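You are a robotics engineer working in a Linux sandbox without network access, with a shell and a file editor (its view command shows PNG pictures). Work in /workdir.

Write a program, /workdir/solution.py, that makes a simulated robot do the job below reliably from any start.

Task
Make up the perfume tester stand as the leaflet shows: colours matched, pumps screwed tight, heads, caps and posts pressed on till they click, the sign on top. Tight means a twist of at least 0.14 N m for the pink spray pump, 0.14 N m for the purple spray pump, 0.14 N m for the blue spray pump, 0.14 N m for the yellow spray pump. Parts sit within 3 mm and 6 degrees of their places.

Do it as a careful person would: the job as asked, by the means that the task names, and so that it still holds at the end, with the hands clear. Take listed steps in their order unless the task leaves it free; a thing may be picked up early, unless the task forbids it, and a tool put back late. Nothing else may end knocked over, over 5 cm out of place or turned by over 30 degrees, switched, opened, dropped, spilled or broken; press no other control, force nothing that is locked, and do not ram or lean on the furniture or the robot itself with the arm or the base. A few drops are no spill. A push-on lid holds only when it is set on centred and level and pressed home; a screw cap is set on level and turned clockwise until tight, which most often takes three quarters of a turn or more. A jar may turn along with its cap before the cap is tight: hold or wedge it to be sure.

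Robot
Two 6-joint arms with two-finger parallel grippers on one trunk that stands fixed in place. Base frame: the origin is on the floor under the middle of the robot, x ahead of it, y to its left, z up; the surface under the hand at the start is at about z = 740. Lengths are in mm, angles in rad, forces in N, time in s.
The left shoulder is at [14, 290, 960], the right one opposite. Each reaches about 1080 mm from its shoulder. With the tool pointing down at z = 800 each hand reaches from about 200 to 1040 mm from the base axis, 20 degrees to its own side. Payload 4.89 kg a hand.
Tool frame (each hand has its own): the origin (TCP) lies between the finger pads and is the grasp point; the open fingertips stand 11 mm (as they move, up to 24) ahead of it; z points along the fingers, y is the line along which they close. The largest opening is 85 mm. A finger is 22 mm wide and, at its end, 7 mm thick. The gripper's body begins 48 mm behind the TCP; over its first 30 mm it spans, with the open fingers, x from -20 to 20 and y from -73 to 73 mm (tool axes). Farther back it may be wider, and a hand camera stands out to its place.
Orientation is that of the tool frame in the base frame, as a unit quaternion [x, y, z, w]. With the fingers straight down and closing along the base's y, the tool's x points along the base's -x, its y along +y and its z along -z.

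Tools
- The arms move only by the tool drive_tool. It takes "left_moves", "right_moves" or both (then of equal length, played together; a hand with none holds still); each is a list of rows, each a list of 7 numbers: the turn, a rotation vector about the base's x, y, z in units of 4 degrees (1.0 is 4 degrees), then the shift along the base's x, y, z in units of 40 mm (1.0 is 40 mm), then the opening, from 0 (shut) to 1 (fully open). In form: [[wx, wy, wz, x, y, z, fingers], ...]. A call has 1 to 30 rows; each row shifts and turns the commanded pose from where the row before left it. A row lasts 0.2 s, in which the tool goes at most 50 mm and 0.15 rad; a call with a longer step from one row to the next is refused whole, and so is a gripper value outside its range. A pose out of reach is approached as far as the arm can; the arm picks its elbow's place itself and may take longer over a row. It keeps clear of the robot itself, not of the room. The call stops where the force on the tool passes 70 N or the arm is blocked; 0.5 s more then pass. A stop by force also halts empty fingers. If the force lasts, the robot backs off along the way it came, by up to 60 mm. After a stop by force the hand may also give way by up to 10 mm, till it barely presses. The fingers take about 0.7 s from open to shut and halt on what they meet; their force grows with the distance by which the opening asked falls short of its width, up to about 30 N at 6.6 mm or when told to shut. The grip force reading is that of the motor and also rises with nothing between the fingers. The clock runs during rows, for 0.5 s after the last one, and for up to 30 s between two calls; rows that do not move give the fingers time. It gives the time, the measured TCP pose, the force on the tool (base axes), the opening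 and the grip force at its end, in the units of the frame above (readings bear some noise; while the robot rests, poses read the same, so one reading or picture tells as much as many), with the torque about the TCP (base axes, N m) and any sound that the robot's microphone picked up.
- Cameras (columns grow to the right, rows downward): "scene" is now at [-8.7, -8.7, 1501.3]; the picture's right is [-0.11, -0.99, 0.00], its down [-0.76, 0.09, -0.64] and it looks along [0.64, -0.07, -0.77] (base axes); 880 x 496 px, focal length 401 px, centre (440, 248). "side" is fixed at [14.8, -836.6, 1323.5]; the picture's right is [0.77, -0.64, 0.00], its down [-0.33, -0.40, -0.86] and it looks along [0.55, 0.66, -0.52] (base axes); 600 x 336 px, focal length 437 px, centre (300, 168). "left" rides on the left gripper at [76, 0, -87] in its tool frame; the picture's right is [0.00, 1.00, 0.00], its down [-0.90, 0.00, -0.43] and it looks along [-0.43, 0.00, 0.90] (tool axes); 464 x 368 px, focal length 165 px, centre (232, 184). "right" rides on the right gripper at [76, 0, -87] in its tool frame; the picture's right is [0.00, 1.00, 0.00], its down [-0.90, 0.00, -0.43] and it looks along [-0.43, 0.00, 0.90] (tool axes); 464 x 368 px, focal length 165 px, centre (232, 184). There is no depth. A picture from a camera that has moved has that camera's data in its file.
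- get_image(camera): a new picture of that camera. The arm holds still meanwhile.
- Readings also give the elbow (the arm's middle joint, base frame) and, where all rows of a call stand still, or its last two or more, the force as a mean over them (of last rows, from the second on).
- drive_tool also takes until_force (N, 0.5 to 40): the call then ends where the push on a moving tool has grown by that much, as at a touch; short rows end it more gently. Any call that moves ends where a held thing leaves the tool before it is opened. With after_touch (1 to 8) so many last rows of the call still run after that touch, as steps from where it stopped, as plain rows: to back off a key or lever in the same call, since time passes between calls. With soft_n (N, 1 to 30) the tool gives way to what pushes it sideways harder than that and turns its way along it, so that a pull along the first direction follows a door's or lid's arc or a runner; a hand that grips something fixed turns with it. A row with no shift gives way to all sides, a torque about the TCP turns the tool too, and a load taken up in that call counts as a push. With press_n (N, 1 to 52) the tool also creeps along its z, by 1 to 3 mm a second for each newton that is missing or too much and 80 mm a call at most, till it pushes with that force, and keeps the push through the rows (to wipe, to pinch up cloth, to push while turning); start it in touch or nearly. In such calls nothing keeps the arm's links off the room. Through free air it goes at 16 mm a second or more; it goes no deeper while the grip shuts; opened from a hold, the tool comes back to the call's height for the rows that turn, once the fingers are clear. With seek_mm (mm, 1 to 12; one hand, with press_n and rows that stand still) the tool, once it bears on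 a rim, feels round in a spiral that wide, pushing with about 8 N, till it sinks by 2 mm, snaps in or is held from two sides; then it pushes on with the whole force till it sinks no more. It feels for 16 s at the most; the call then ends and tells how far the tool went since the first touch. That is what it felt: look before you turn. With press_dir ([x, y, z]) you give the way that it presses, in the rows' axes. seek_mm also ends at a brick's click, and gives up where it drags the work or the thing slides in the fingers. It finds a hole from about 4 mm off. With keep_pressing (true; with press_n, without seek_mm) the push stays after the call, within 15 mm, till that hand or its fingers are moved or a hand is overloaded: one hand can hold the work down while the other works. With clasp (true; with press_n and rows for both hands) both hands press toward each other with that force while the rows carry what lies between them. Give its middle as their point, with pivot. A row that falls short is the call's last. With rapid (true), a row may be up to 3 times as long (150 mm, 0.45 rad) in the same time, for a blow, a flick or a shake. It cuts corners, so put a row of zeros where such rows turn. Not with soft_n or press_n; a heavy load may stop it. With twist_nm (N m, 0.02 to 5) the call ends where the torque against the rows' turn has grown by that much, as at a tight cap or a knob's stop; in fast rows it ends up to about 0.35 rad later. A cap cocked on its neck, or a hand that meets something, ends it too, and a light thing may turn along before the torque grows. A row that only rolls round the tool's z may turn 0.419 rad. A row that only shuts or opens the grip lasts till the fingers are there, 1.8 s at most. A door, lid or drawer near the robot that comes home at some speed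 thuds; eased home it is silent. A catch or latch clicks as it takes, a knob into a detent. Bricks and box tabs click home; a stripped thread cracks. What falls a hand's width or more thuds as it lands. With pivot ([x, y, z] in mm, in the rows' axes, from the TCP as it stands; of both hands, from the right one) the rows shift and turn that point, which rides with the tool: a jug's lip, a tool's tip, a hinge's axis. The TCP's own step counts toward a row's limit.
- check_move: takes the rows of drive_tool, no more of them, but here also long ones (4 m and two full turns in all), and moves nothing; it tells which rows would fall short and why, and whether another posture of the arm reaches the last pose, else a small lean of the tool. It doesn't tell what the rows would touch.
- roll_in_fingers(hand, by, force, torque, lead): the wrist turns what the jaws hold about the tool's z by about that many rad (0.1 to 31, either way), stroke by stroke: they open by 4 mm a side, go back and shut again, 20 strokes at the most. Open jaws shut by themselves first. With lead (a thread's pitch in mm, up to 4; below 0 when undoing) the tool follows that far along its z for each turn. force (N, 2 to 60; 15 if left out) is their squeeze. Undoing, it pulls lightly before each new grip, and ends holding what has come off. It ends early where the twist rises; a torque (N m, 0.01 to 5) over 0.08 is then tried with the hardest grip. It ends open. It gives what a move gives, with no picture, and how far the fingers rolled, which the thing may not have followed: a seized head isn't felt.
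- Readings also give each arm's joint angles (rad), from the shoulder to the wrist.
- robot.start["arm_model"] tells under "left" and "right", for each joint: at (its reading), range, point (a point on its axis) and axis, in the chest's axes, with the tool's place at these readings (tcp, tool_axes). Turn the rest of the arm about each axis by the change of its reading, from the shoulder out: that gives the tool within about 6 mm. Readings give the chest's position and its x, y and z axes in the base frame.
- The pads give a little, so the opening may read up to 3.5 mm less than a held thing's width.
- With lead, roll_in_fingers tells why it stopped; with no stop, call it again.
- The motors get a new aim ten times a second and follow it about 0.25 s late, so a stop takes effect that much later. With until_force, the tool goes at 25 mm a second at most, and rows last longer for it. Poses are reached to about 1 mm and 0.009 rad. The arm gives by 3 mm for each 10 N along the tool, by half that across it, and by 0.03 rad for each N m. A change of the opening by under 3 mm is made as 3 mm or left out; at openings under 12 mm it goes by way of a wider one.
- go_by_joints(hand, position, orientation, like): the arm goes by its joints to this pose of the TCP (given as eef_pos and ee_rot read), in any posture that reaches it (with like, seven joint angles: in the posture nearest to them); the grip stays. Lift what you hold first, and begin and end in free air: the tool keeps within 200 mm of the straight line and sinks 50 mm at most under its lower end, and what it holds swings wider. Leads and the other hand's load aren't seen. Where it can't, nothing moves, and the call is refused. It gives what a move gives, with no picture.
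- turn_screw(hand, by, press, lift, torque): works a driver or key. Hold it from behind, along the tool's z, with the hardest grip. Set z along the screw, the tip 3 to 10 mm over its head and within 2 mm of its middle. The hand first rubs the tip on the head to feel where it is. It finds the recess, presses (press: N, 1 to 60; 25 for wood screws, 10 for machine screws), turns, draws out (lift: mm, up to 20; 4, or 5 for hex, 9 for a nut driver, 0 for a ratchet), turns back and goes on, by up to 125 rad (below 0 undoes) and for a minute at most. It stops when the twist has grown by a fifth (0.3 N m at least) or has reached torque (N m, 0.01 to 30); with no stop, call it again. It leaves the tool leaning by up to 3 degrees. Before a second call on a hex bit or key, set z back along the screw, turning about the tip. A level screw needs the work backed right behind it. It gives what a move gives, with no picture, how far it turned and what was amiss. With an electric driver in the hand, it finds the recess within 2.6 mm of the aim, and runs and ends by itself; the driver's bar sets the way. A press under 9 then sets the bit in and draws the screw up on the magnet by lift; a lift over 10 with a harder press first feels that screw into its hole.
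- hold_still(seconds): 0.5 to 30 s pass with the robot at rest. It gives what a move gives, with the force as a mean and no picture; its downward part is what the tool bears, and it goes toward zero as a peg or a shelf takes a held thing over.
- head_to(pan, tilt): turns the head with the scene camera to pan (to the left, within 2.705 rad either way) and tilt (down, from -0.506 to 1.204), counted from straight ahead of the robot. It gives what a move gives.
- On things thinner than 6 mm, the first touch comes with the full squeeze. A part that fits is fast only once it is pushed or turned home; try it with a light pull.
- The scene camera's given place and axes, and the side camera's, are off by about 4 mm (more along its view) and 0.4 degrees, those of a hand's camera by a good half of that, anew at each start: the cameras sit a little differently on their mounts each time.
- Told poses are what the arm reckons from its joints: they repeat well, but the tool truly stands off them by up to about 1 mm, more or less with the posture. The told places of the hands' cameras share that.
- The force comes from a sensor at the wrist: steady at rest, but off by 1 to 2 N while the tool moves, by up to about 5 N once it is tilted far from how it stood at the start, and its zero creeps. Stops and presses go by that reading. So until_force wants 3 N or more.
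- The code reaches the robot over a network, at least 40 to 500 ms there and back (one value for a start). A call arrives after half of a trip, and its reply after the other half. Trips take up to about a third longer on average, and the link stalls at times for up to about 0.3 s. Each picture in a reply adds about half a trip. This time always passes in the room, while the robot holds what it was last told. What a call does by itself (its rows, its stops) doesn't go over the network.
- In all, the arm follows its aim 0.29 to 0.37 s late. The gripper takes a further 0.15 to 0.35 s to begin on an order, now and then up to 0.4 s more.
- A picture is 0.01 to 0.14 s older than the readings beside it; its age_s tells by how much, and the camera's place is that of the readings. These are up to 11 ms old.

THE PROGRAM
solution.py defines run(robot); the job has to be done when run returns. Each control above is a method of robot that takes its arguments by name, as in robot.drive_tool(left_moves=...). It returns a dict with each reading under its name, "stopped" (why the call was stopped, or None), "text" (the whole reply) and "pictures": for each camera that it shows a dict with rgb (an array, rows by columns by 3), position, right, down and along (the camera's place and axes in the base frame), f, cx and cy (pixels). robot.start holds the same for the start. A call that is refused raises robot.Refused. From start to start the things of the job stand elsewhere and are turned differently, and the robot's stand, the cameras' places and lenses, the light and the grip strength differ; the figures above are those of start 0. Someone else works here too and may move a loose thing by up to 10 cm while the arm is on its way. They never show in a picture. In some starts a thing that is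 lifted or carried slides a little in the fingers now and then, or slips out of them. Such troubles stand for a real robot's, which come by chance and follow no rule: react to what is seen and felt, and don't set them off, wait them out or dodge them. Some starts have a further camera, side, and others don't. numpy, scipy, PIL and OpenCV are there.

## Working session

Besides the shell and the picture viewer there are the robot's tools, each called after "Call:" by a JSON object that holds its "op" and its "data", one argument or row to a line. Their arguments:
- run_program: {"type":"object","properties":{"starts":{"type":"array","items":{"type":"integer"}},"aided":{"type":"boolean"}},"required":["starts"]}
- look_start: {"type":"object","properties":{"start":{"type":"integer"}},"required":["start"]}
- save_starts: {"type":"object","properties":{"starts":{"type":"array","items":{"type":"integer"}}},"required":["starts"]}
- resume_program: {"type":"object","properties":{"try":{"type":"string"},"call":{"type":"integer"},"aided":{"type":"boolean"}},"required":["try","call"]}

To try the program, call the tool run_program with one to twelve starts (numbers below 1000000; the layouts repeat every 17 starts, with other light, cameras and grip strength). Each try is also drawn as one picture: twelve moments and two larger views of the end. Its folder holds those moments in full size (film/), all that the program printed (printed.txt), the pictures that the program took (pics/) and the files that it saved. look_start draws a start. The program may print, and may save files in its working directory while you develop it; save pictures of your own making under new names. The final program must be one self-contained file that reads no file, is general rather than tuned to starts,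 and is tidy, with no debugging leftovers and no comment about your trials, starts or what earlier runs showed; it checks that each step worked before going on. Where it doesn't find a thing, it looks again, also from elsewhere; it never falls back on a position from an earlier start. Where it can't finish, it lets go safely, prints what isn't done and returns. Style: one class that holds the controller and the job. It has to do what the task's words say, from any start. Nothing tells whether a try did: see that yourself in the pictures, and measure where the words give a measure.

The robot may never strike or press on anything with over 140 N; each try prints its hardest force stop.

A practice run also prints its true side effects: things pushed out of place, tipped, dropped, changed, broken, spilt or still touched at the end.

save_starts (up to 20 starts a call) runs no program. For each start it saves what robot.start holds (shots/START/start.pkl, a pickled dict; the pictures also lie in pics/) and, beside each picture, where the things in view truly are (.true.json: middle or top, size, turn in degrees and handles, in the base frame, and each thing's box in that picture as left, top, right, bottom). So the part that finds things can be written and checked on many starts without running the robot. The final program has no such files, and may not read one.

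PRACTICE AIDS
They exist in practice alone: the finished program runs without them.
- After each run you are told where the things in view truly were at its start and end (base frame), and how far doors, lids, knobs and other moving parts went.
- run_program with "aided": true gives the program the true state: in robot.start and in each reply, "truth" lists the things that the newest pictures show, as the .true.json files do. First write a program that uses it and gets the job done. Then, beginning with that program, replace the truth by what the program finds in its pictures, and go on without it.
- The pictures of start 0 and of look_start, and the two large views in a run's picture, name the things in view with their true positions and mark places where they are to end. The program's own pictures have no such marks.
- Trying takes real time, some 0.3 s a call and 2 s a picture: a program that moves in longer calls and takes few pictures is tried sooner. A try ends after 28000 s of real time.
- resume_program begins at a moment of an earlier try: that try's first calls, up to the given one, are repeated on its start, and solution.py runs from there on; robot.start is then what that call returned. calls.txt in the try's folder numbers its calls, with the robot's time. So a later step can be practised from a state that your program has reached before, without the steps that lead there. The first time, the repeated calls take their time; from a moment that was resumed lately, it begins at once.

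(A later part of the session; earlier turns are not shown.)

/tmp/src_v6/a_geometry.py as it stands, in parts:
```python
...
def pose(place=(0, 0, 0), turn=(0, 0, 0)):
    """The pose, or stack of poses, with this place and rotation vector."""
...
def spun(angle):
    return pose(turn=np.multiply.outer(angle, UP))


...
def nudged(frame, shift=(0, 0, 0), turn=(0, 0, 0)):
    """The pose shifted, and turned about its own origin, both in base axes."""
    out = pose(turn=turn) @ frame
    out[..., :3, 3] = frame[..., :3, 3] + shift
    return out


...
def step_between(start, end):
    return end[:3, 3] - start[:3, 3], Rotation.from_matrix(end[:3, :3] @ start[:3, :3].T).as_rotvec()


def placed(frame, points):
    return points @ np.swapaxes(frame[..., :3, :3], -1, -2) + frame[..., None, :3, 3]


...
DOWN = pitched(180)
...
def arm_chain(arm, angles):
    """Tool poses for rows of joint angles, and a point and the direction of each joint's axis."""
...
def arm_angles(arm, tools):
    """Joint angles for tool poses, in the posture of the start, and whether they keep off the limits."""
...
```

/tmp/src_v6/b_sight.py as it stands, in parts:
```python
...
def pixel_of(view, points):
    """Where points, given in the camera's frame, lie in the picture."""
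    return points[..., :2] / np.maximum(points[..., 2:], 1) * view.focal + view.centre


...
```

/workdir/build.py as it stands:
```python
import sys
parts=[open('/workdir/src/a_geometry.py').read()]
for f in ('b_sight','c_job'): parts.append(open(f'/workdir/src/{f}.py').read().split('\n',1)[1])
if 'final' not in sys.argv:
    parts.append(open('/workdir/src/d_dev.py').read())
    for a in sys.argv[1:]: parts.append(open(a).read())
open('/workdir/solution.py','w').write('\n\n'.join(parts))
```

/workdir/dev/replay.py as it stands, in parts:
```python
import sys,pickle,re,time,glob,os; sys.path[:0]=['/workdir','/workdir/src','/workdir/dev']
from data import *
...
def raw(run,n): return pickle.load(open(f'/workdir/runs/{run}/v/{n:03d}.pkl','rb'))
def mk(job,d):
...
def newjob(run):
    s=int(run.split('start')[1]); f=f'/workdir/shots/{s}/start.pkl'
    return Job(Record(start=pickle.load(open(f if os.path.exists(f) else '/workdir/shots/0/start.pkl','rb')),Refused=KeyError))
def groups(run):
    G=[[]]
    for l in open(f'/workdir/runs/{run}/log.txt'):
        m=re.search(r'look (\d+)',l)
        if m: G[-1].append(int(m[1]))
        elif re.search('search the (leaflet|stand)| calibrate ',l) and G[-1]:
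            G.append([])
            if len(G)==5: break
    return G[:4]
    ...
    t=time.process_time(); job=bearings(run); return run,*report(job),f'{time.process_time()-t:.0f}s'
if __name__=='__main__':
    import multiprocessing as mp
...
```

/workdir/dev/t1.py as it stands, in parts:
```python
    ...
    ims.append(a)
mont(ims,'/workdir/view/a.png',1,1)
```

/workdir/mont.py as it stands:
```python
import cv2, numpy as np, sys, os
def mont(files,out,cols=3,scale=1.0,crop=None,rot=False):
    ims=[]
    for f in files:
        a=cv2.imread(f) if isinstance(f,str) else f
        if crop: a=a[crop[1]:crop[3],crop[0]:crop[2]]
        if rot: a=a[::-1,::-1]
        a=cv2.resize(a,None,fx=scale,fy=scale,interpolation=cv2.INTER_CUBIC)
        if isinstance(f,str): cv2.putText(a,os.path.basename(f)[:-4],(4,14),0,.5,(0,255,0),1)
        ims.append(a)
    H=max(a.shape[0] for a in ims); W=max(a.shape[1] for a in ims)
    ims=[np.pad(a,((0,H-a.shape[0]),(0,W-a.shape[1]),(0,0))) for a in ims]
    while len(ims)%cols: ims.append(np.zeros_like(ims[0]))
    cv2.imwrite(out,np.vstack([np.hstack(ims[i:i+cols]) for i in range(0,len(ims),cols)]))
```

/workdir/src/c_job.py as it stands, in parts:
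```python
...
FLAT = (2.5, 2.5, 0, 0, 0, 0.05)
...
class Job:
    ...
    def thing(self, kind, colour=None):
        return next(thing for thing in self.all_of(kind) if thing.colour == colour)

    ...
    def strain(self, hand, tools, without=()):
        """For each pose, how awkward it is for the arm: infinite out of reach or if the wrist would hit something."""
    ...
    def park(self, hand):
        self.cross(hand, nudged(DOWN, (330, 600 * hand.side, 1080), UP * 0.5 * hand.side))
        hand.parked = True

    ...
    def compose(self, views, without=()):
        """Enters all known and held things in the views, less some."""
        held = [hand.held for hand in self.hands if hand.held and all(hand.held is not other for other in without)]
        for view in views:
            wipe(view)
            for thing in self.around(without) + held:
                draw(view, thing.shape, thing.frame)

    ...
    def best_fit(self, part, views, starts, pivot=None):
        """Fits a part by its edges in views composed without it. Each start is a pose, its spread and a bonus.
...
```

Call:
{"op": "run_program", "data": {
  "starts": [189,190,191,192,193,194],
  "aided": true
}}

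```text
start 189: the program ran to its end; ended at 666 s after 261 calls; force stops 0; side effects: none; picture: runs/024_start189/film.png
truly, at the start (base frame, mm): tester stand middle [662.0, -50.0, 755.0], turned -90.0 degrees; pink perfume bottle middle [831.0, 130.0, 782.0], turned 81.0 degrees; purple perfume bottle middle [541.0, 196.0, 782.0], turned 79.0 degrees; blue perfume bottle middle [554.0, 118.0, 782.0], turned 37.0 degrees; yellow perfume bottle middle [651.0, 181.0, 782.0], turned 45.0 degrees; scent sign middle [836.0, -51.0, 765.0], turned 127.0 degrees; pink spray pump middle [555.0, -52.0, 754.0], turned -10.0 degrees; pink spray head middle [574.0, -399.0, 748.0], turned -43.0 degrees; pink dust cap middle [542.0, -261.0, 756.0], turned 40.0 degrees; purple spray pump middle [783.0, -226.0, 755.0], turned -45.0 degrees; purple spray head middle [913.0, -277.0, 748.0], turned -179.0 degrees; purple dust cap middle [675.0, -367.0, 756.0], turned -83.0 degrees; blue spray pump middle [539.0, 18.0, 754.0], turned 160.0 degrees; blue spray head middle [608.0, -328.0, 748.0], turned -95.0 degrees; blue dust cap middle [564.0, -489.0, 756.0], turned -98.0 degrees; yellow spray pump middle [676.0, -271.0, 755.0], turned -62.0 degrees
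truly, at the end (base frame, mm): tester stand middle [662.0, -50.0, 755.0], turned -90.0 degrees; pink perfume bottle middle [831.0, 130.0, 782.0], turned 81.0 degrees; purple perfume bottle middle [541.0, 196.0, 782.0], turned 79.0 degrees; blue perfume bottle middle [554.0, 118.0, 782.0], turned 37.0 degrees; yellow perfume bottle middle [651.0, 181.0, 782.0], turned 45.0 degrees; scent sign middle [836.0, -51.0, 765.0], turned 127.0 degrees; pink spray pump middle [555.0, -52.0, 754.0], turned -10.0 degrees; pink spray head middle [534.0, -393.0, 748.0], turned -123.0 degrees; pink dust cap middle [588.0, -288.0, 753.0], turned -135.0 degrees; purple spray pump middle [783.0, -226.0, 755.0], turned -45.0 degrees; purple spray head middle [792.0, -98.0, 748.0], turned -137.0 degrees; purple dust cap middle [675.0, -368.0, 756.0], turned -83.0 degrees; blue spray pump middle [539.0, 18.0, 754.0], turned 160.0 degrees; blue spray head middle [579.0, -353.0, 748.0], turned -69.0 degrees; blue dust cap middle [817.0, -151.0, 753.0], turned 41.0 degrees; yellow spray pump middle [676.0, -271.0, 755.0], turned -62.0 degrees
yellow cap: it has moved

start 190: the program ran to its end; ended at 927 s after 348 calls; force stops 0; side effects: none; picture: runs/024_start190/film.png
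truly, at the start (base frame, mm): tester stand middle [661.0, -84.0, 755.0], turned -90.0 degrees; pink perfume bottle middle [949.0, 255.0, 782.0], turned 93.0 degrees; purple perfume bottle middle [578.0, 305.0, 782.0], turned 80.0 degrees; blue perfume bottle middle [550.0, 126.0, 782.0], turned -92.0 degrees; yellow perfume bottle middle [795.0, 360.0, 782.0], turned 123.0 degrees; scent sign middle [847.0, -46.0, 765.0], turned -112.0 degrees; pink spray pump middle [788.0, -580.0, 755.0], turned -69.0 degrees; pink spray head middle [571.0, -491.0, 748.0], turned 90.0 degrees; pink dust cap middle [534.0, -11.0, 756.0], turned -152.0 degrees; purple spray pump middle [699.0, -463.0, 755.0], turned -152.0 degrees; purple spray head middle [594.0, -607.0, 748.0], turned -178.0 degrees; purple dust cap middle [855.0, -429.0, 756.0], turned -174.0 degrees; blue spray pump middle [530.0, -195.0, 755.0], turned -133.0 degrees; blue spray head middle [831.0, -361.0, 748.0], turned 42.0 degrees; blue dust cap middle [697.0, -377.0, 756.0], turned -54.0 degrees; yellow spray pump middle [625.0, -285.0, 755.0], turned -54.0 degrees
truly, at the end (base frame, mm): tester stand middle [661.0, -84.0, 755.0], turned -90.0 degrees; pink perfume bottle middle [949.0, 255.0, 782.0], turned 93.0 degrees; purple perfume bottle middle [578.0, 305.0, 782.0], turned 80.0 degrees; blue perfume bottle middle [550.0, 126.0, 782.0], turned -92.0 degrees; yellow perfume bottle middle [795.0, 360.0, 782.0], turned 123.0 degrees; scent sign middle [847.0, -46.0, 765.0], turned -112.0 degrees; pink spray head middle [654.0, 242.0, 748.0], turned 40.0 degrees; pink dust cap middle [807.0, -231.0, 753.0], turned 78.0 degrees; purple spray pump middle [699.0, -463.0, 755.0], turned -152.0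 degrees; purple spray head middle [674.0, 152.0, 748.0], turned -32.0 degrees; purple dust cap middle [834.0, 127.0, 753.0], turned 141.0 degrees; blue spray pump middle [530.0, -195.0, 755.0], turned -133.0 degrees; blue spray head middle [842.0, 220.0, 748.0], turned 169.0 degrees; blue dust cap middle [522.0, -54.0, 753.0], turned 8.0 degrees; yellow spray pump middle [625.0, -285.0, 755.0], turned -54.0 degrees; yellow spray head middle [710.0, 332.0, 748.0], turned 42.0 degrees

start 191: the program ran to its end; ended at 1009 s after 346 calls; force stops 0; side effects: none; picture: runs/024_start191/film.png
truly, at the start (base frame, mm): tester stand middle [586.0, -85.0, 755.0], turned -92.0 degrees; pink perfume bottle middle [625.0, 151.0, 782.0], turned 34.0 degrees; purple perfume bottle middle [592.0, 456.0, 782.0], turned -78.0 degrees; blue perfume bottle middle [813.0, 221.0, 782.0], turned 64.0 degrees; yellow perfume bottle middle [483.0, 167.0, 782.0], turned 157.0 degrees; scent sign middle [726.0, -89.0, 765.0], turned -109.0 degrees; pink spray pump middle [690.0, -552.0, 755.0], turned 29.0 degrees; pink spray head middle [591.0, -361.0, 748.0], turned 126.0 degrees; pink dust cap middle [503.0, -439.0, 756.0], turned 12.0 degrees; purple spray pump middle [711.0, -482.0, 755.0], turned 14.0 degrees; purple spray head middle [481.0, -79.0, 748.0], turned -138.0 degrees; purple dust cap middle [526.0, -541.0, 756.0], turned -109.0 degrees; blue spray pump middle [409.0, -42.0, 755.0], turned 40.0 degrees; blue spray head middle [556.0, -469.0, 748.0], turned 101.0 degrees; blue dust cap middle [464.0, -143.0, 756.0], turned -161.0 degrees; yellow spray pump middle [523.0, -294.0, 755.0], turned 153.0 degrees
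truly, at the end (base frame, mm): tester stand middle [586.0, -85.0, 755.0], turned -92.0 degrees; pink perfume bottle middle [625.0, 151.0, 782.0], turned 34.0 degrees; purple perfume bottle middle [592.0, 456.0, 782.0], turned -78.0 degrees; blue perfume bottle middle [813.0, 221.0, 782.0], turned 64.0 degrees; yellow perfume bottle middle [483.0, 167.0, 782.0], turned 157.0 degrees; scent sign middle [726.0, -89.0, 765.0], turned -109.0 degrees; pink spray pump middle [690.0, -552.0, 755.0], turned 29.0 degrees; pink spray head middle [566.0, 283.0, 748.0], turned 110.0 degrees; pink dust cap middle [739.0, -301.0, 753.0], turned 32.0 degrees; purple spray pump middle [711.0, -482.0, 755.0], turned 14.0 degrees; purple spray head middle [726.0, 120.0, 748.0], turned 155.0 degrees; purple dust cap middle [526.0, 329.0, 753.0], turned 39.0 degrees; blue spray pump middle [409.0, -42.0, 755.0], turned 40.0 degrees; blue spray head middle [511.0, -360.0, 748.0], turned -157.0 degrees; blue dust cap middle [573.0, -396.0, 753.0], turned 139.0 degrees; yellow spray pump middle [523.0, -294.0, 755.0], turned 153.0 degrees

start 192: the program ran to its end; ended at 558 s after 216 calls; force stops 0; side effects: scent hood pink is still touched; picture: runs/024_start192/film.png
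truly, at the start (base frame, mm): tester stand middle [583.0, 10.0, 755.0], turned -64.0 degrees; pink perfume bottle middle [775.0, 396.0, 782.0], turned -133.0 degrees; purple perfume bottle middle [581.0, 253.0, 782.0], turned 126.0 degrees; blue perfume bottle middle [494.0, 400.0, 782.0], turned 34.0 degrees; yellow perfume bottle middle [560.0, 539.0, 782.0], turned 85.0 degrees; scent sign middle [784.0, -13.0, 765.0], turned -71.0 degrees; pink spray pump middle [551.0, -369.0, 755.0], turned -111.0 degrees; pink spray head middle [615.0, -414.0, 748.0], turned -6.0 degrees; pink dust cap middle [429.0, -143.0, 756.0], turned 94.0 degrees; purple spray pump middle [487.0, -243.0, 755.0], turned 77.0 degrees; purple spray head middle [648.0, -519.0, 748.0], turned -133.0 degrees; purple dust cap middle [612.0, -307.0, 756.0], turned 85.0 degrees; blue spray pump middle [486.0, -369.0, 755.0], turned -98.0 degrees; blue spray head middle [650.0, -190.0, 748.0], turned -84.0 degrees; blue dust cap middle [555.0, -220.0, 756.0], turned -130.0 degrees; yellow spray pump middle [831.0, -451.0, 755.0], turned -162.0 degrees
truly, at the end (base frame, mm): tester stand middle [583.0, 10.0, 755.0], turned -64.0 degrees; pink perfume bottle middle [775.0, 396.0, 782.0], turned -133.0 degrees; purple perfume bottle middle [581.0, 253.0, 782.0], turned 126.0 degrees; blue perfume bottle middle [494.0, 400.0, 782.0], turned 34.0 degrees; yellow perfume bottle middle [560.0, 539.0, 782.0], turned 85.0 degrees; scent sign middle [784.0, -13.0, 765.0], turned -71.0 degrees; pink spray pump middle [551.0, -369.0, 755.0], turned -111.0 degrees; pink spray head middle [839.0, -346.0, 748.0], turned 145.0 degrees; pink dust cap middle [492.0, 226.0, 758.0], turned 86.0 degrees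; purple spray pump middle [487.0, -243.0, 755.0], turned 77.0 degrees; purple spray head middle [754.0, 207.0, 748.0], turned -24.0 degrees; purple dust cap middle [612.0, -307.0, 756.0], turned 85.0 degrees; blue spray pump middle [486.0, -369.0, 755.0], turned -98.0 degrees; blue spray head middle [659.0, 195.0, 748.0], turned 152.0 degrees; blue dust cap middle [555.0, -220.0, 756.0], turned -130.0 degrees; yellow spray pump middle [831.0, -451.0, 755.0], turned -162.0 degrees
pink cap: the arm doesn't get there
self.release(h)
               ~~~~~~~~~~~~^^^
  File "solution.py", line 1554, in g
    try: r = f(self, *a, **k)
             ~^^^^^^^^^^^^^^^
  File "solution.py", line 1189, in release
    self.drive(hand, drawn_back(hand.aim, APPROACH), pace=15, rest=1)
    ~~~~~~~~~~^^^^^^^^^^^^^^^^^^^^^^^^^^^^^^^^^^^^^^^^^^^^^^^^^^^^^^^
  File "solution.py", line 1589, in _drive2
    _flush(self); return _drive(self, *a, **k)
                         ~~~~~~^^^^^^^^^^^^^^^
  File "solution.py", line 676, in drive
    raise RuntimeError("the arm doesn't get there")
RuntimeError: the arm doesn't get there

start 193: the program ran to its end; ended at 914 s after 337 calls; force stops 0; side effects: none; picture: runs/024_start193/film.png
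truly, at the start (base frame, mm): tester stand middle [706.0, -164.0, 755.0], turned -78.0 degrees; pink perfume bottle middle [616.0, 310.0, 782.0], turned -113.0 degrees; purple perfume bottle middle [704.0, 90.0, 782.0], turned 18.0 degrees; blue perfume bottle middle [575.0, -118.0, 782.0], turned -74.0 degrees; yellow perfume bottle middle [534.0, 80.0, 782.0], turned -51.0 degrees; scent sign middle [879.0, 27.0, 765.0], turned -84.0 degrees; pink spray pump middle [556.0, -301.0, 755.0], turned -78.0 degrees; pink spray head middle [600.0, -397.0, 748.0], turned -51.0 degrees; pink dust cap middle [852.0, -220.0, 756.0], turned 40.0 degrees; purple spray pump middle [500.0, -612.0, 755.0], turned -81.0 degrees; purple spray head middle [835.0, -321.0, 748.0], turned -44.0 degrees; purple dust cap middle [830.0, -566.0, 756.0], turned 125.0 degrees; blue spray pump middle [910.0, -581.0, 755.0], turned 148.0 degrees; blue spray head middle [708.0, -583.0, 748.0], turned -179.0 degrees; blue dust cap middle [501.0, -161.0, 756.0], turned -139.0 degrees; yellow spray pump middle [528.0, -411.0, 755.0], turned 34.0 degrees
truly, at the end (base frame, mm): tester stand middle [706.0, -164.0, 755.0], turned -78.0 degrees; pink perfume bottle middle [616.0, 310.0, 782.0], turned -113.0 degrees; purple perfume bottle middle [704.0, 90.0, 782.0], turned 18.0 degrees; blue perfume bottle middle [575.0, -118.0, 782.0], turned -74.0 degrees; yellow perfume bottle middle [534.0, 80.0, 782.0], turned -51.0 degrees; scent sign middle [879.0, 27.0, 765.0], turned -84.0 degrees; pink spray pump middle [556.0, -301.0, 755.0], turned -78.0 degrees; pink spray head middle [672.0, 191.0, 748.0], turned 62.0 degrees; pink dust cap middle [643.0, 37.0, 753.0], turned -40.0 degrees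; purple spray pump middle [500.0, -612.0, 755.0], turned -81.0 degrees; purple spray head middle [622.0, -366.0, 748.0], turned -34.0 degrees; purple dust cap middle [590.0, 230.0, 753.0], turned 116.0 degrees; blue spray pump middle [910.0, -581.0, 755.0], turned 148.0 degrees; blue spray head middle [535.0, -35.0, 748.0], turned -87.0 degrees; blue dust cap middle [499.0, -186.0, 753.0], turned 18.0 degrees; yellow spray pump middle [528.0, -411.0, 755.0], turned 34.0 degrees

start 194: the program ran to its end; ended at 892 s after 345 calls; force stops 0; side effects: none; picture: runs/024_start194/film.png
truly, at the start (base frame, mm): tester stand middle [538.0, -38.0, 755.0], turned -87.0 degrees; pink perfume bottle middle [517.0, 325.0, 782.0], turned 91.0 degrees; purple perfume bottle middle [479.0, 158.0, 782.0], turned -66.0 degrees; blue perfume bottle middle [675.0, 2.0, 782.0], turned -144.0 degrees; yellow perfume bottle middle [455.0, 222.0, 782.0], turned 110.0 degrees; scent sign middle [735.0, 198.0, 765.0], turned -87.0 degrees; pink spray pump middle [784.0, -390.0, 755.0], turned 134.0 degrees; pink spray head middle [394.0, -111.0, 748.0], turned 146.0 degrees; pink dust cap middle [472.0, -440.0, 756.0], turned -53.0 degrees; purple spray pump middle [590.0, -588.0, 755.0], turned 6.0 degrees; purple spray head middle [581.0, -366.0, 748.0], turned -58.0 degrees; purple dust cap middle [586.0, -227.0, 756.0], turned -13.0 degrees; blue spray pump middle [482.0, -250.0, 755.0], turned 48.0 degrees; blue spray head middle [587.0, -441.0, 748.0], turned -91.0 degrees; blue dust cap middle [733.0, -103.0, 756.0], turned -28.0 degrees; yellow spray pump middle [760.0, -259.0, 755.0], turned -136.0 degrees
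truly, at the end (base frame, mm): tester stand middle [538.0, -38.0, 755.0], turned -87.0 degrees; pink perfume bottle middle [517.0, 325.0, 782.0], turned 91.0 degrees; purple perfume bottle middle [479.0, 158.0, 782.0], turned -66.0 degrees; blue perfume bottle middle [675.0, 2.0, 782.0], turned -144.0 degrees; yellow perfume bottle middle [455.0, 222.0, 782.0], turned 110.0 degrees; scent sign middle [735.0, 198.0, 765.0], turned -87.0 degrees; pink spray pump middle [784.0, -390.0, 755.0], turned 134.0 degrees; pink spray head middle [613.0, 174.0, 748.0], turned -27.0 degrees; pink dust cap middle [558.0, -287.0, 753.0], turned -126.0 degrees; purple spray pump middle [677.0, -603.0, 752.0], turned 4.0 degrees; purple spray head middle [541.0, -383.0, 748.0], turned -15.0 degrees; purple dust cap middle [670.0, -185.0, 753.0], turned -102.0 degrees; blue spray pump middle [482.0, -250.0, 755.0], turned 48.0 degrees; blue spray head middle [736.0, -183.0, 748.0], turned 59.0 degrees; blue dust cap middle [751.0, -114.0, 753.0], turned 159.0 degrees; yellow spray pump middle [760.0, -259.0, 755.0], turned -136.0 degrees
```

```bash
cd /workdir && export OMP_NUM_THREADS=1 OPENBLAS_NUM_THREADS=1 && grep -B12 -m1 "out of reach" runs/024_start192/log.txt | cut -c1-330 | tail -9; cat > dev/ends2.py <<'E'
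import sys; sys.path[:0]=['/workdir/dev']
from replay import *
from mont import mont
def cases(run):
    job=newjob(run); out=[]
    for m in re.finditer(r'ENDS (up|wrong=\w+ dot=\S+) (\w+) (head|cap) \[([^\]]*)\] (\[.*\])',open(f'/workdir/runs/{run}/log.txt').read()):
        ns=eval(f'[{m[4]}]'); F=np.array(eval(m[5])).reshape(4,4); V=[]
        if not ns: out.append((run,m[1],m[2],m[3],None,None,None)); continue
        for n in ns:
            d=raw(run,n); h=next(h for h in job.hands if h.name==d['hand']); h.twist=inv(d['told'])@d['frame']; job.greys[h.name]=[d['grey']]*9; V.append(mk(job,d))
        for t,(k,c_,G,kn,mm) in zip(job.things,d['things']): t.frame,t.known,t.mounted=G,kn,mm
        part=job.thing(m[3],m[2]); job.compose(V,[part]); R=F@pose(2*part.shape.middle[0])@DOWN
        fits=[job.best_fit(part,V,[(G,FLAT,0)]) for G in (F,R)]
        one=[[job.best_fit(part,[v],[(G,FLAT,0)]).merit for G in (F,R)] for v in V]
        ims=[]
        for v in V:
            ctr=placed(F,part.shape.middle); q=pixel_of(v,placed(inv(v.frame),ctr))[0]; zoom=24/(part.shape.corners[:,0].max()*v.focal/norm(v.frame[:3,3]-ctr[0]))
            ims.append(cv2.warpAffine(v.rgb[...,::-1].copy(),np.array([[zoom,0,40-zoom*q[0]],[0,zoom,45-zoom*q[1]]]),(80,90),flags=cv2.INTER_CUBIC))
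        im=np.hstack(ims+[np.zeros((90,80,3),np.uint8)]*(2-len(ims))+[np.full((90,4,3),255,np.uint8)])
        out.append((run,m[1],m[2],m[3],fits[0].merit-fits[1].merit,[round(a-b,2) for a,b in one],im,fits[0].support))
    return out
if __name__=='__main__':
    import multiprocessing as mp
    with mp.Pool(2) as p: R=sum(p.map(cases,[os.path.basename(r) for r in sorted(glob.glob('/workdir/runs/024_*'))]),[])
    ims=[]
    for k in ('head','cap'):
        for up in (1,0):
            A=[r for r in R if r[3]==k and (r[1]=='up')==up]; print(k,'up' if up else 'lying',len(A),'no view',sum(r[4] is None for r in A),'examine wrong',sum('True' in r[1] for r in A))
            A=sorted([r for r in A if r[4] is not None],key=lambda r:r[4]); print('  ',[round(float(r[4]),2) for r in A]); print('   single',sorted(float(x) for r in A for x in r[5])[:14])
            for r in A[:8 if up else 24]:
                cv2.putText(r[6],f'{r[4]:.2f} {r[0][-3:]} {r[7]:.2f}',(2,11),0,.4,(0,255,0),1); ims.append(r[6])
    mont(ims,'/workdir/view/a.png',8)
E
python dev/ends2.py
```

```text
 537.0 #207  best_fit pink cap [v69] sup 0.83 col 0.67 d[-0.73  0.02  0.06] r[ 0.   -0.03  0.  ]
 537.0 #208  > drive l 3  [428.1, -134.7, 806.7] F [-0.1, 0.9, 0.0] Tz 0.02 w 27.6 36.3 ["left joints allow a turn about the tool's z of: [2.094, -3.84]"]
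 538.6 #208 set_down left
 538.6 #209  > drive l 30  [480.0, 143.4, 822.8] F [-0.3, -0.1, 0.7] Tz -0.05 w 27.6 36.9 ["left joints allow a turn about the tool's z of: [0.698, -5.236]"]
 547.7 #210  > drive l 8  [468.1, 200.1, 821.6] F [-0.1, 0.0, 0.6] Tz -0.08 w 27.6 36.4 ["left joints allow a turn about the tool's z of: [0.524, -5.411]"]
 550.0 #211  look 70
 550.0 #211  best_fit pink cap [v70] sup 0.98 col 0.89 d[0.15 0.06 0.14] r[-0.    0.   -0.03]
 550.0 #212  > drive l 2 {'until_force': 4} [468.2, 199.9, 811.7] F [-0.4, -0.2, 1.1] Tz -0.05 w 27.6 36.7 ["left joints allow a turn about the tool's z of: [0.524, -5.411]"]
 551.5 #213  > drive l 9 {'until_force': 4} [468.0, 200.1, 779.3] F [-0.2, 0.1, 0.9] Tz -0.07 w 27.6 36.8 ["left hand out of reach, approached as far as the arm can: row 8 (row 8: the arm would meet the robot's body; short by 4.0 mm and 0.0 rad)", "left joints allow a turn about the tool's z of: [0.524, -5.411]"]
head up 24 no view 1 examine wrong 0
   [-0.02, -0.02, -0.01, 0.0, 0.15, 0.18, 0.2, 0.2, 0.21, 0.21, 0.21, 0.22, 0.22, 0.23, 0.23, 0.25, 0.27, 0.27, 0.29, 0.29, 0.31, 0.33, 0.42]
   single [0.0, 0.17, 0.18, 0.18, 0.18, 0.2, 0.2, 0.21, 0.21, 0.21, 0.21, 0.21, 0.22, 0.22]
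head lying 22 no view 0 examine wrong 5
   [-0.04, 0.04, 0.07, 0.09, 0.09, 0.1, 0.11, 0.11, 0.11, 0.12, 0.16, 0.16, 0.17, 0.18, 0.22, 0.22, 0.22, 0.23, 0.26, 0.27, 0.28, 0.31]
   single [-0.24, -0.23, -0.2, -0.17, -0.17, -0.17, -0.15, -0.12, -0.11, -0.08, -0.06, -0.05, -0.04, -0.04]
cap up 21 no view 0 examine wrong 0
   [0.02, 0.12, 0.18, 0.22, 0.23, 0.23, 0.28, 0.29, 0.29, 0.29, 0.3, 0.31, 0.33, 0.33, 0.38, 0.41, 0.42, 0.43, 0.43, 0.55, 0.63]
   single [-0.01, 0.03, 0.18, 0.23, 0.23, 0.29, 0.29, 0.29, 0.3, 0.3, 0.31, 0.31, 0.32, 0.32]
cap lying 19 no view 0 examine wrong 6
   [0.01, 0.03, 0.04, 0.06, 0.08, 0.09, 0.09, 0.09, 0.11, 0.12, 0.13, 0.13, 0.14, 0.17, 0.17, 0.18, 0.28, 0.35, 0.54]
   single [-0.28, -0.27, -0.26, -0.24, -0.21, -0.2, -0.18, -0.18, -0.14, -0.12, -0.11, -0.1, -0.1, -0.08]
```

View /workdir/view/a.png

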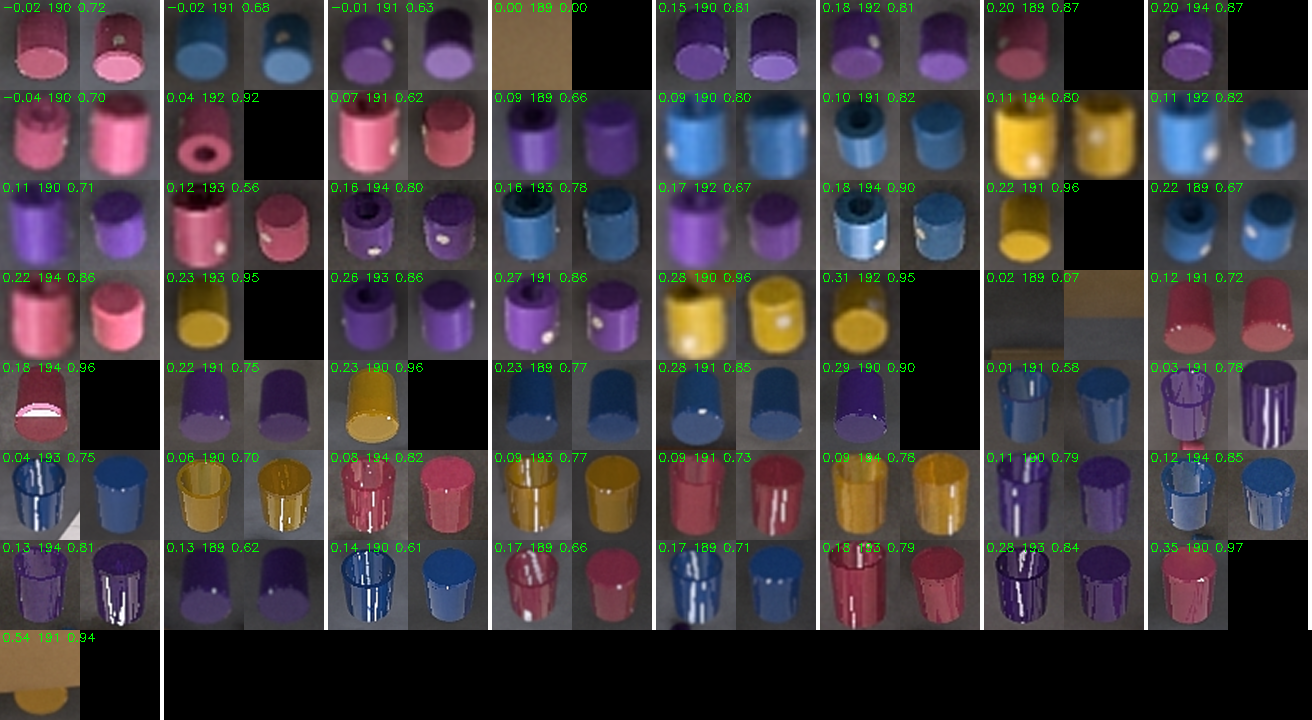

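```bash
cd /workdir && export OMP_NUM_THREADS=1 OPENBLAS_NUM_THREADS=1 && sed -i "s/print('   single',sorted(float(x) for r in A for x in r\[5\])\[:14\])/print('   sum',sorted((round(float(sum(r[5])),2),len(r[5])) for r in A))/" dev/ends2.py && python dev/ends2.py | grep -v "^   \[" | tr -d ' ' ; cat > dev/body.py <<'E'
def _run(self):
    rng = np.random.default_rng(); R = self.robot.r; out = []
    for h in self.hands: self.park(h)
    for h in self.hands:
        n = 40000
        T = pose(rng.uniform((330, -450, 765), (620, 550, 980), (n, 3)) * (1, h.side, 1)) @ spun(rng.uniform(-2, 2, n))
        T = T @ pose(turn=np.outer(np.pi + rng.choice([-1, 1], n) * rng.uniform(.3, 1.57, n), (0, 1, 0)))
        flip = T[:, 0, 2] < 0
        T[flip, :3, :3] = spun(np.pi)[:3, :3] @ T[flip, :3, :3]
        T = T[:4000]; A, ok = arm_angles(h.arm, T); J = arm_chain(h.arm, A)[1]
        near = np.hypot(J[:, 4, 0], J[:, 4, 1] * 0.5) < 330
        good = np.flatnonzero(np.isfinite(self.strain(h, T)) & near)[:450]
        a0 = arm_angles(h.arm, h.aim[None])[0][0]
        for i in good:
            far = nudged(T[i], (220, 0, 60)); a1 = arm_angles(h.arm, far[None])[0][0]
            W = [h.aim] + list(arm_chain(h.arm, np.linspace(a0, a1, 7)[1:])[0]) + [far, T[i]]
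            rows = [np.r_[np.degrees(w) / 4, d / 40, 1].tolist() for d, w in (step_between(a, b) for a, b in zip(W, W[1:]))]
            try: t = R.check_move(**{h.name + '_moves': rows})['text']
            except Exception as e: t = repr(e)
            out.append((h.side, T[i], A[i], J[i], t))
    _pk.dump(out, open('body.pkl', 'wb'))
Job.run = _run
E
python build.py dev/body.py && python -c "import solution"
```

```text
headup24noview1examinewrong0
sum[(0.0,1),(0.2,1),(0.2,1),(0.21,1),(0.21,1),(0.21,1),(0.22,1),(0.22,1),(0.23,1),(0.23,1),(0.25,1),(0.29,1),(0.29,1),(0.4,2),(0.41,2),(0.42,1),(0.43,2),(0.45,2),(0.47,2),(0.48,2),(0.51,2),(0.57,2),(0.68,2)]
headlying22noview0examinewrong5
sum[(-0.07,2),(0.03,2),(0.04,1),(0.08,2),(0.14,2),(0.15,2),(0.16,2),(0.18,2),(0.19,2),(0.21,2),(0.21,2),(0.22,1),(0.22,2),(0.23,1),(0.26,2),(0.27,2),(0.29,2),(0.29,2),(0.31,1),(0.32,2),(0.32,2),(0.45,2)]
capup21noview0examinewrong0
sum[(0.02,2),(0.18,1),(0.23,1),(0.29,1),(0.29,1),(0.29,1),(0.3,1),(0.31,1),(0.33,1),(0.33,1),(0.38,1),(0.41,1),(0.55,2),(0.62,2),(0.63,1),(0.69,2),(0.73,2),(0.73,2),(0.75,2),(0.76,2),(0.85,2)]
caplying19noview0examinewrong6
sum[(0.0,2),(0.05,2),(0.1,2),(0.11,2),(0.11,2),(0.12,2),(0.13,2),(0.2,2),(0.2,2),(0.21,2),(0.21,2),(0.22,2),(0.24,2),(0.26,2),(0.27,2),(0.35,1),(0.38,2),(0.54,1),(0.57,2)]
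```

Call:
{"op": "run_program", "data": {
  "starts": [195],
  "aided": true
}}

```text
start 195: the program ran to its end; ended at 105 s after 896 calls; force stops 0; side effects: none; picture: runs/025_start195/film.png
truly, at the start (base frame, mm): tester stand middle [644.0, 31.0, 755.0], turned -100.0 degrees; pink perfume bottle middle [664.0, 306.0, 782.0], turned 148.0 degrees; purple perfume bottle middle [593.0, 287.0, 782.0], turned 65.0 degrees; blue perfume bottle middle [506.0, 30.0, 782.0], turned -22.0 degrees; yellow perfume bottle middle [737.0, 240.0, 782.0], turned -108.0 degrees; scent sign middle [852.0, 176.0, 765.0], turned -97.0 degrees; pink spray pump middle [598.0, -219.0, 755.0], turned 135.0 degrees; pink spray head middle [518.0, -192.0, 748.0], turned -141.0 degrees; pink dust cap middle [668.0, -308.0, 756.0], turned 37.0 degrees; purple spray pump middle [863.0, -153.0, 755.0], turned 171.0 degrees; purple spray head middle [501.0, -102.0, 748.0], turned 51.0 degrees; purple dust cap middle [943.0, -367.0, 756.0], turned -178.0 degrees; blue spray pump middle [581.0, -404.0, 755.0], turned -15.0 degrees; blue spray head middle [856.0, -256.0, 748.0], turned -40.0 degrees; blue dust cap middle [780.0, 70.0, 756.0], turned -6.0 degrees; yellow spray pump middle [509.0, -280.0, 755.0], turned -38.0 degrees
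truly, at the end (base frame, mm): tester stand middle [644.0, 31.0, 755.0], turned -100.0 degrees; pink perfume bottle middle [664.0, 306.0, 782.0], turned 148.0 degrees; purple perfume bottle middle [593.0, 287.0, 782.0], turned 65.0 degrees; blue perfume bottle middle [506.0, 30.0, 782.0], turned -22.0 degrees; yellow perfume bottle middle [737.0, 240.0, 782.0], turned -108.0 degrees; scent sign middle [852.0, 176.0, 765.0], turned -97.0 degrees; pink spray pump middle [598.0, -219.0, 755.0], turned 135.0 degrees; pink spray head middle [518.0, -192.0, 748.0], turned -141.0 degrees; pink dust cap middle [668.0, -308.0, 756.0], turned 37.0 degrees; purple spray pump middle [863.0, -153.0, 755.0], turned 171.0 degrees; purple spray head middle [501.0, -102.0, 748.0], turned 51.0 degrees; purple dust cap middle [943.0, -367.0, 756.0], turned -178.0 degrees; blue spray pump middle [581.0, -404.0, 755.0], turned -15.0 degrees; blue spray head middle [856.0, -256.0, 748.0], turned -40.0 degrees; blue dust cap middle [780.0, 70.0, 756.0], turned -6.0 degrees; yellow spray pump middle [509.0, -280.0, 755.0], turned -38.0 degrees
```

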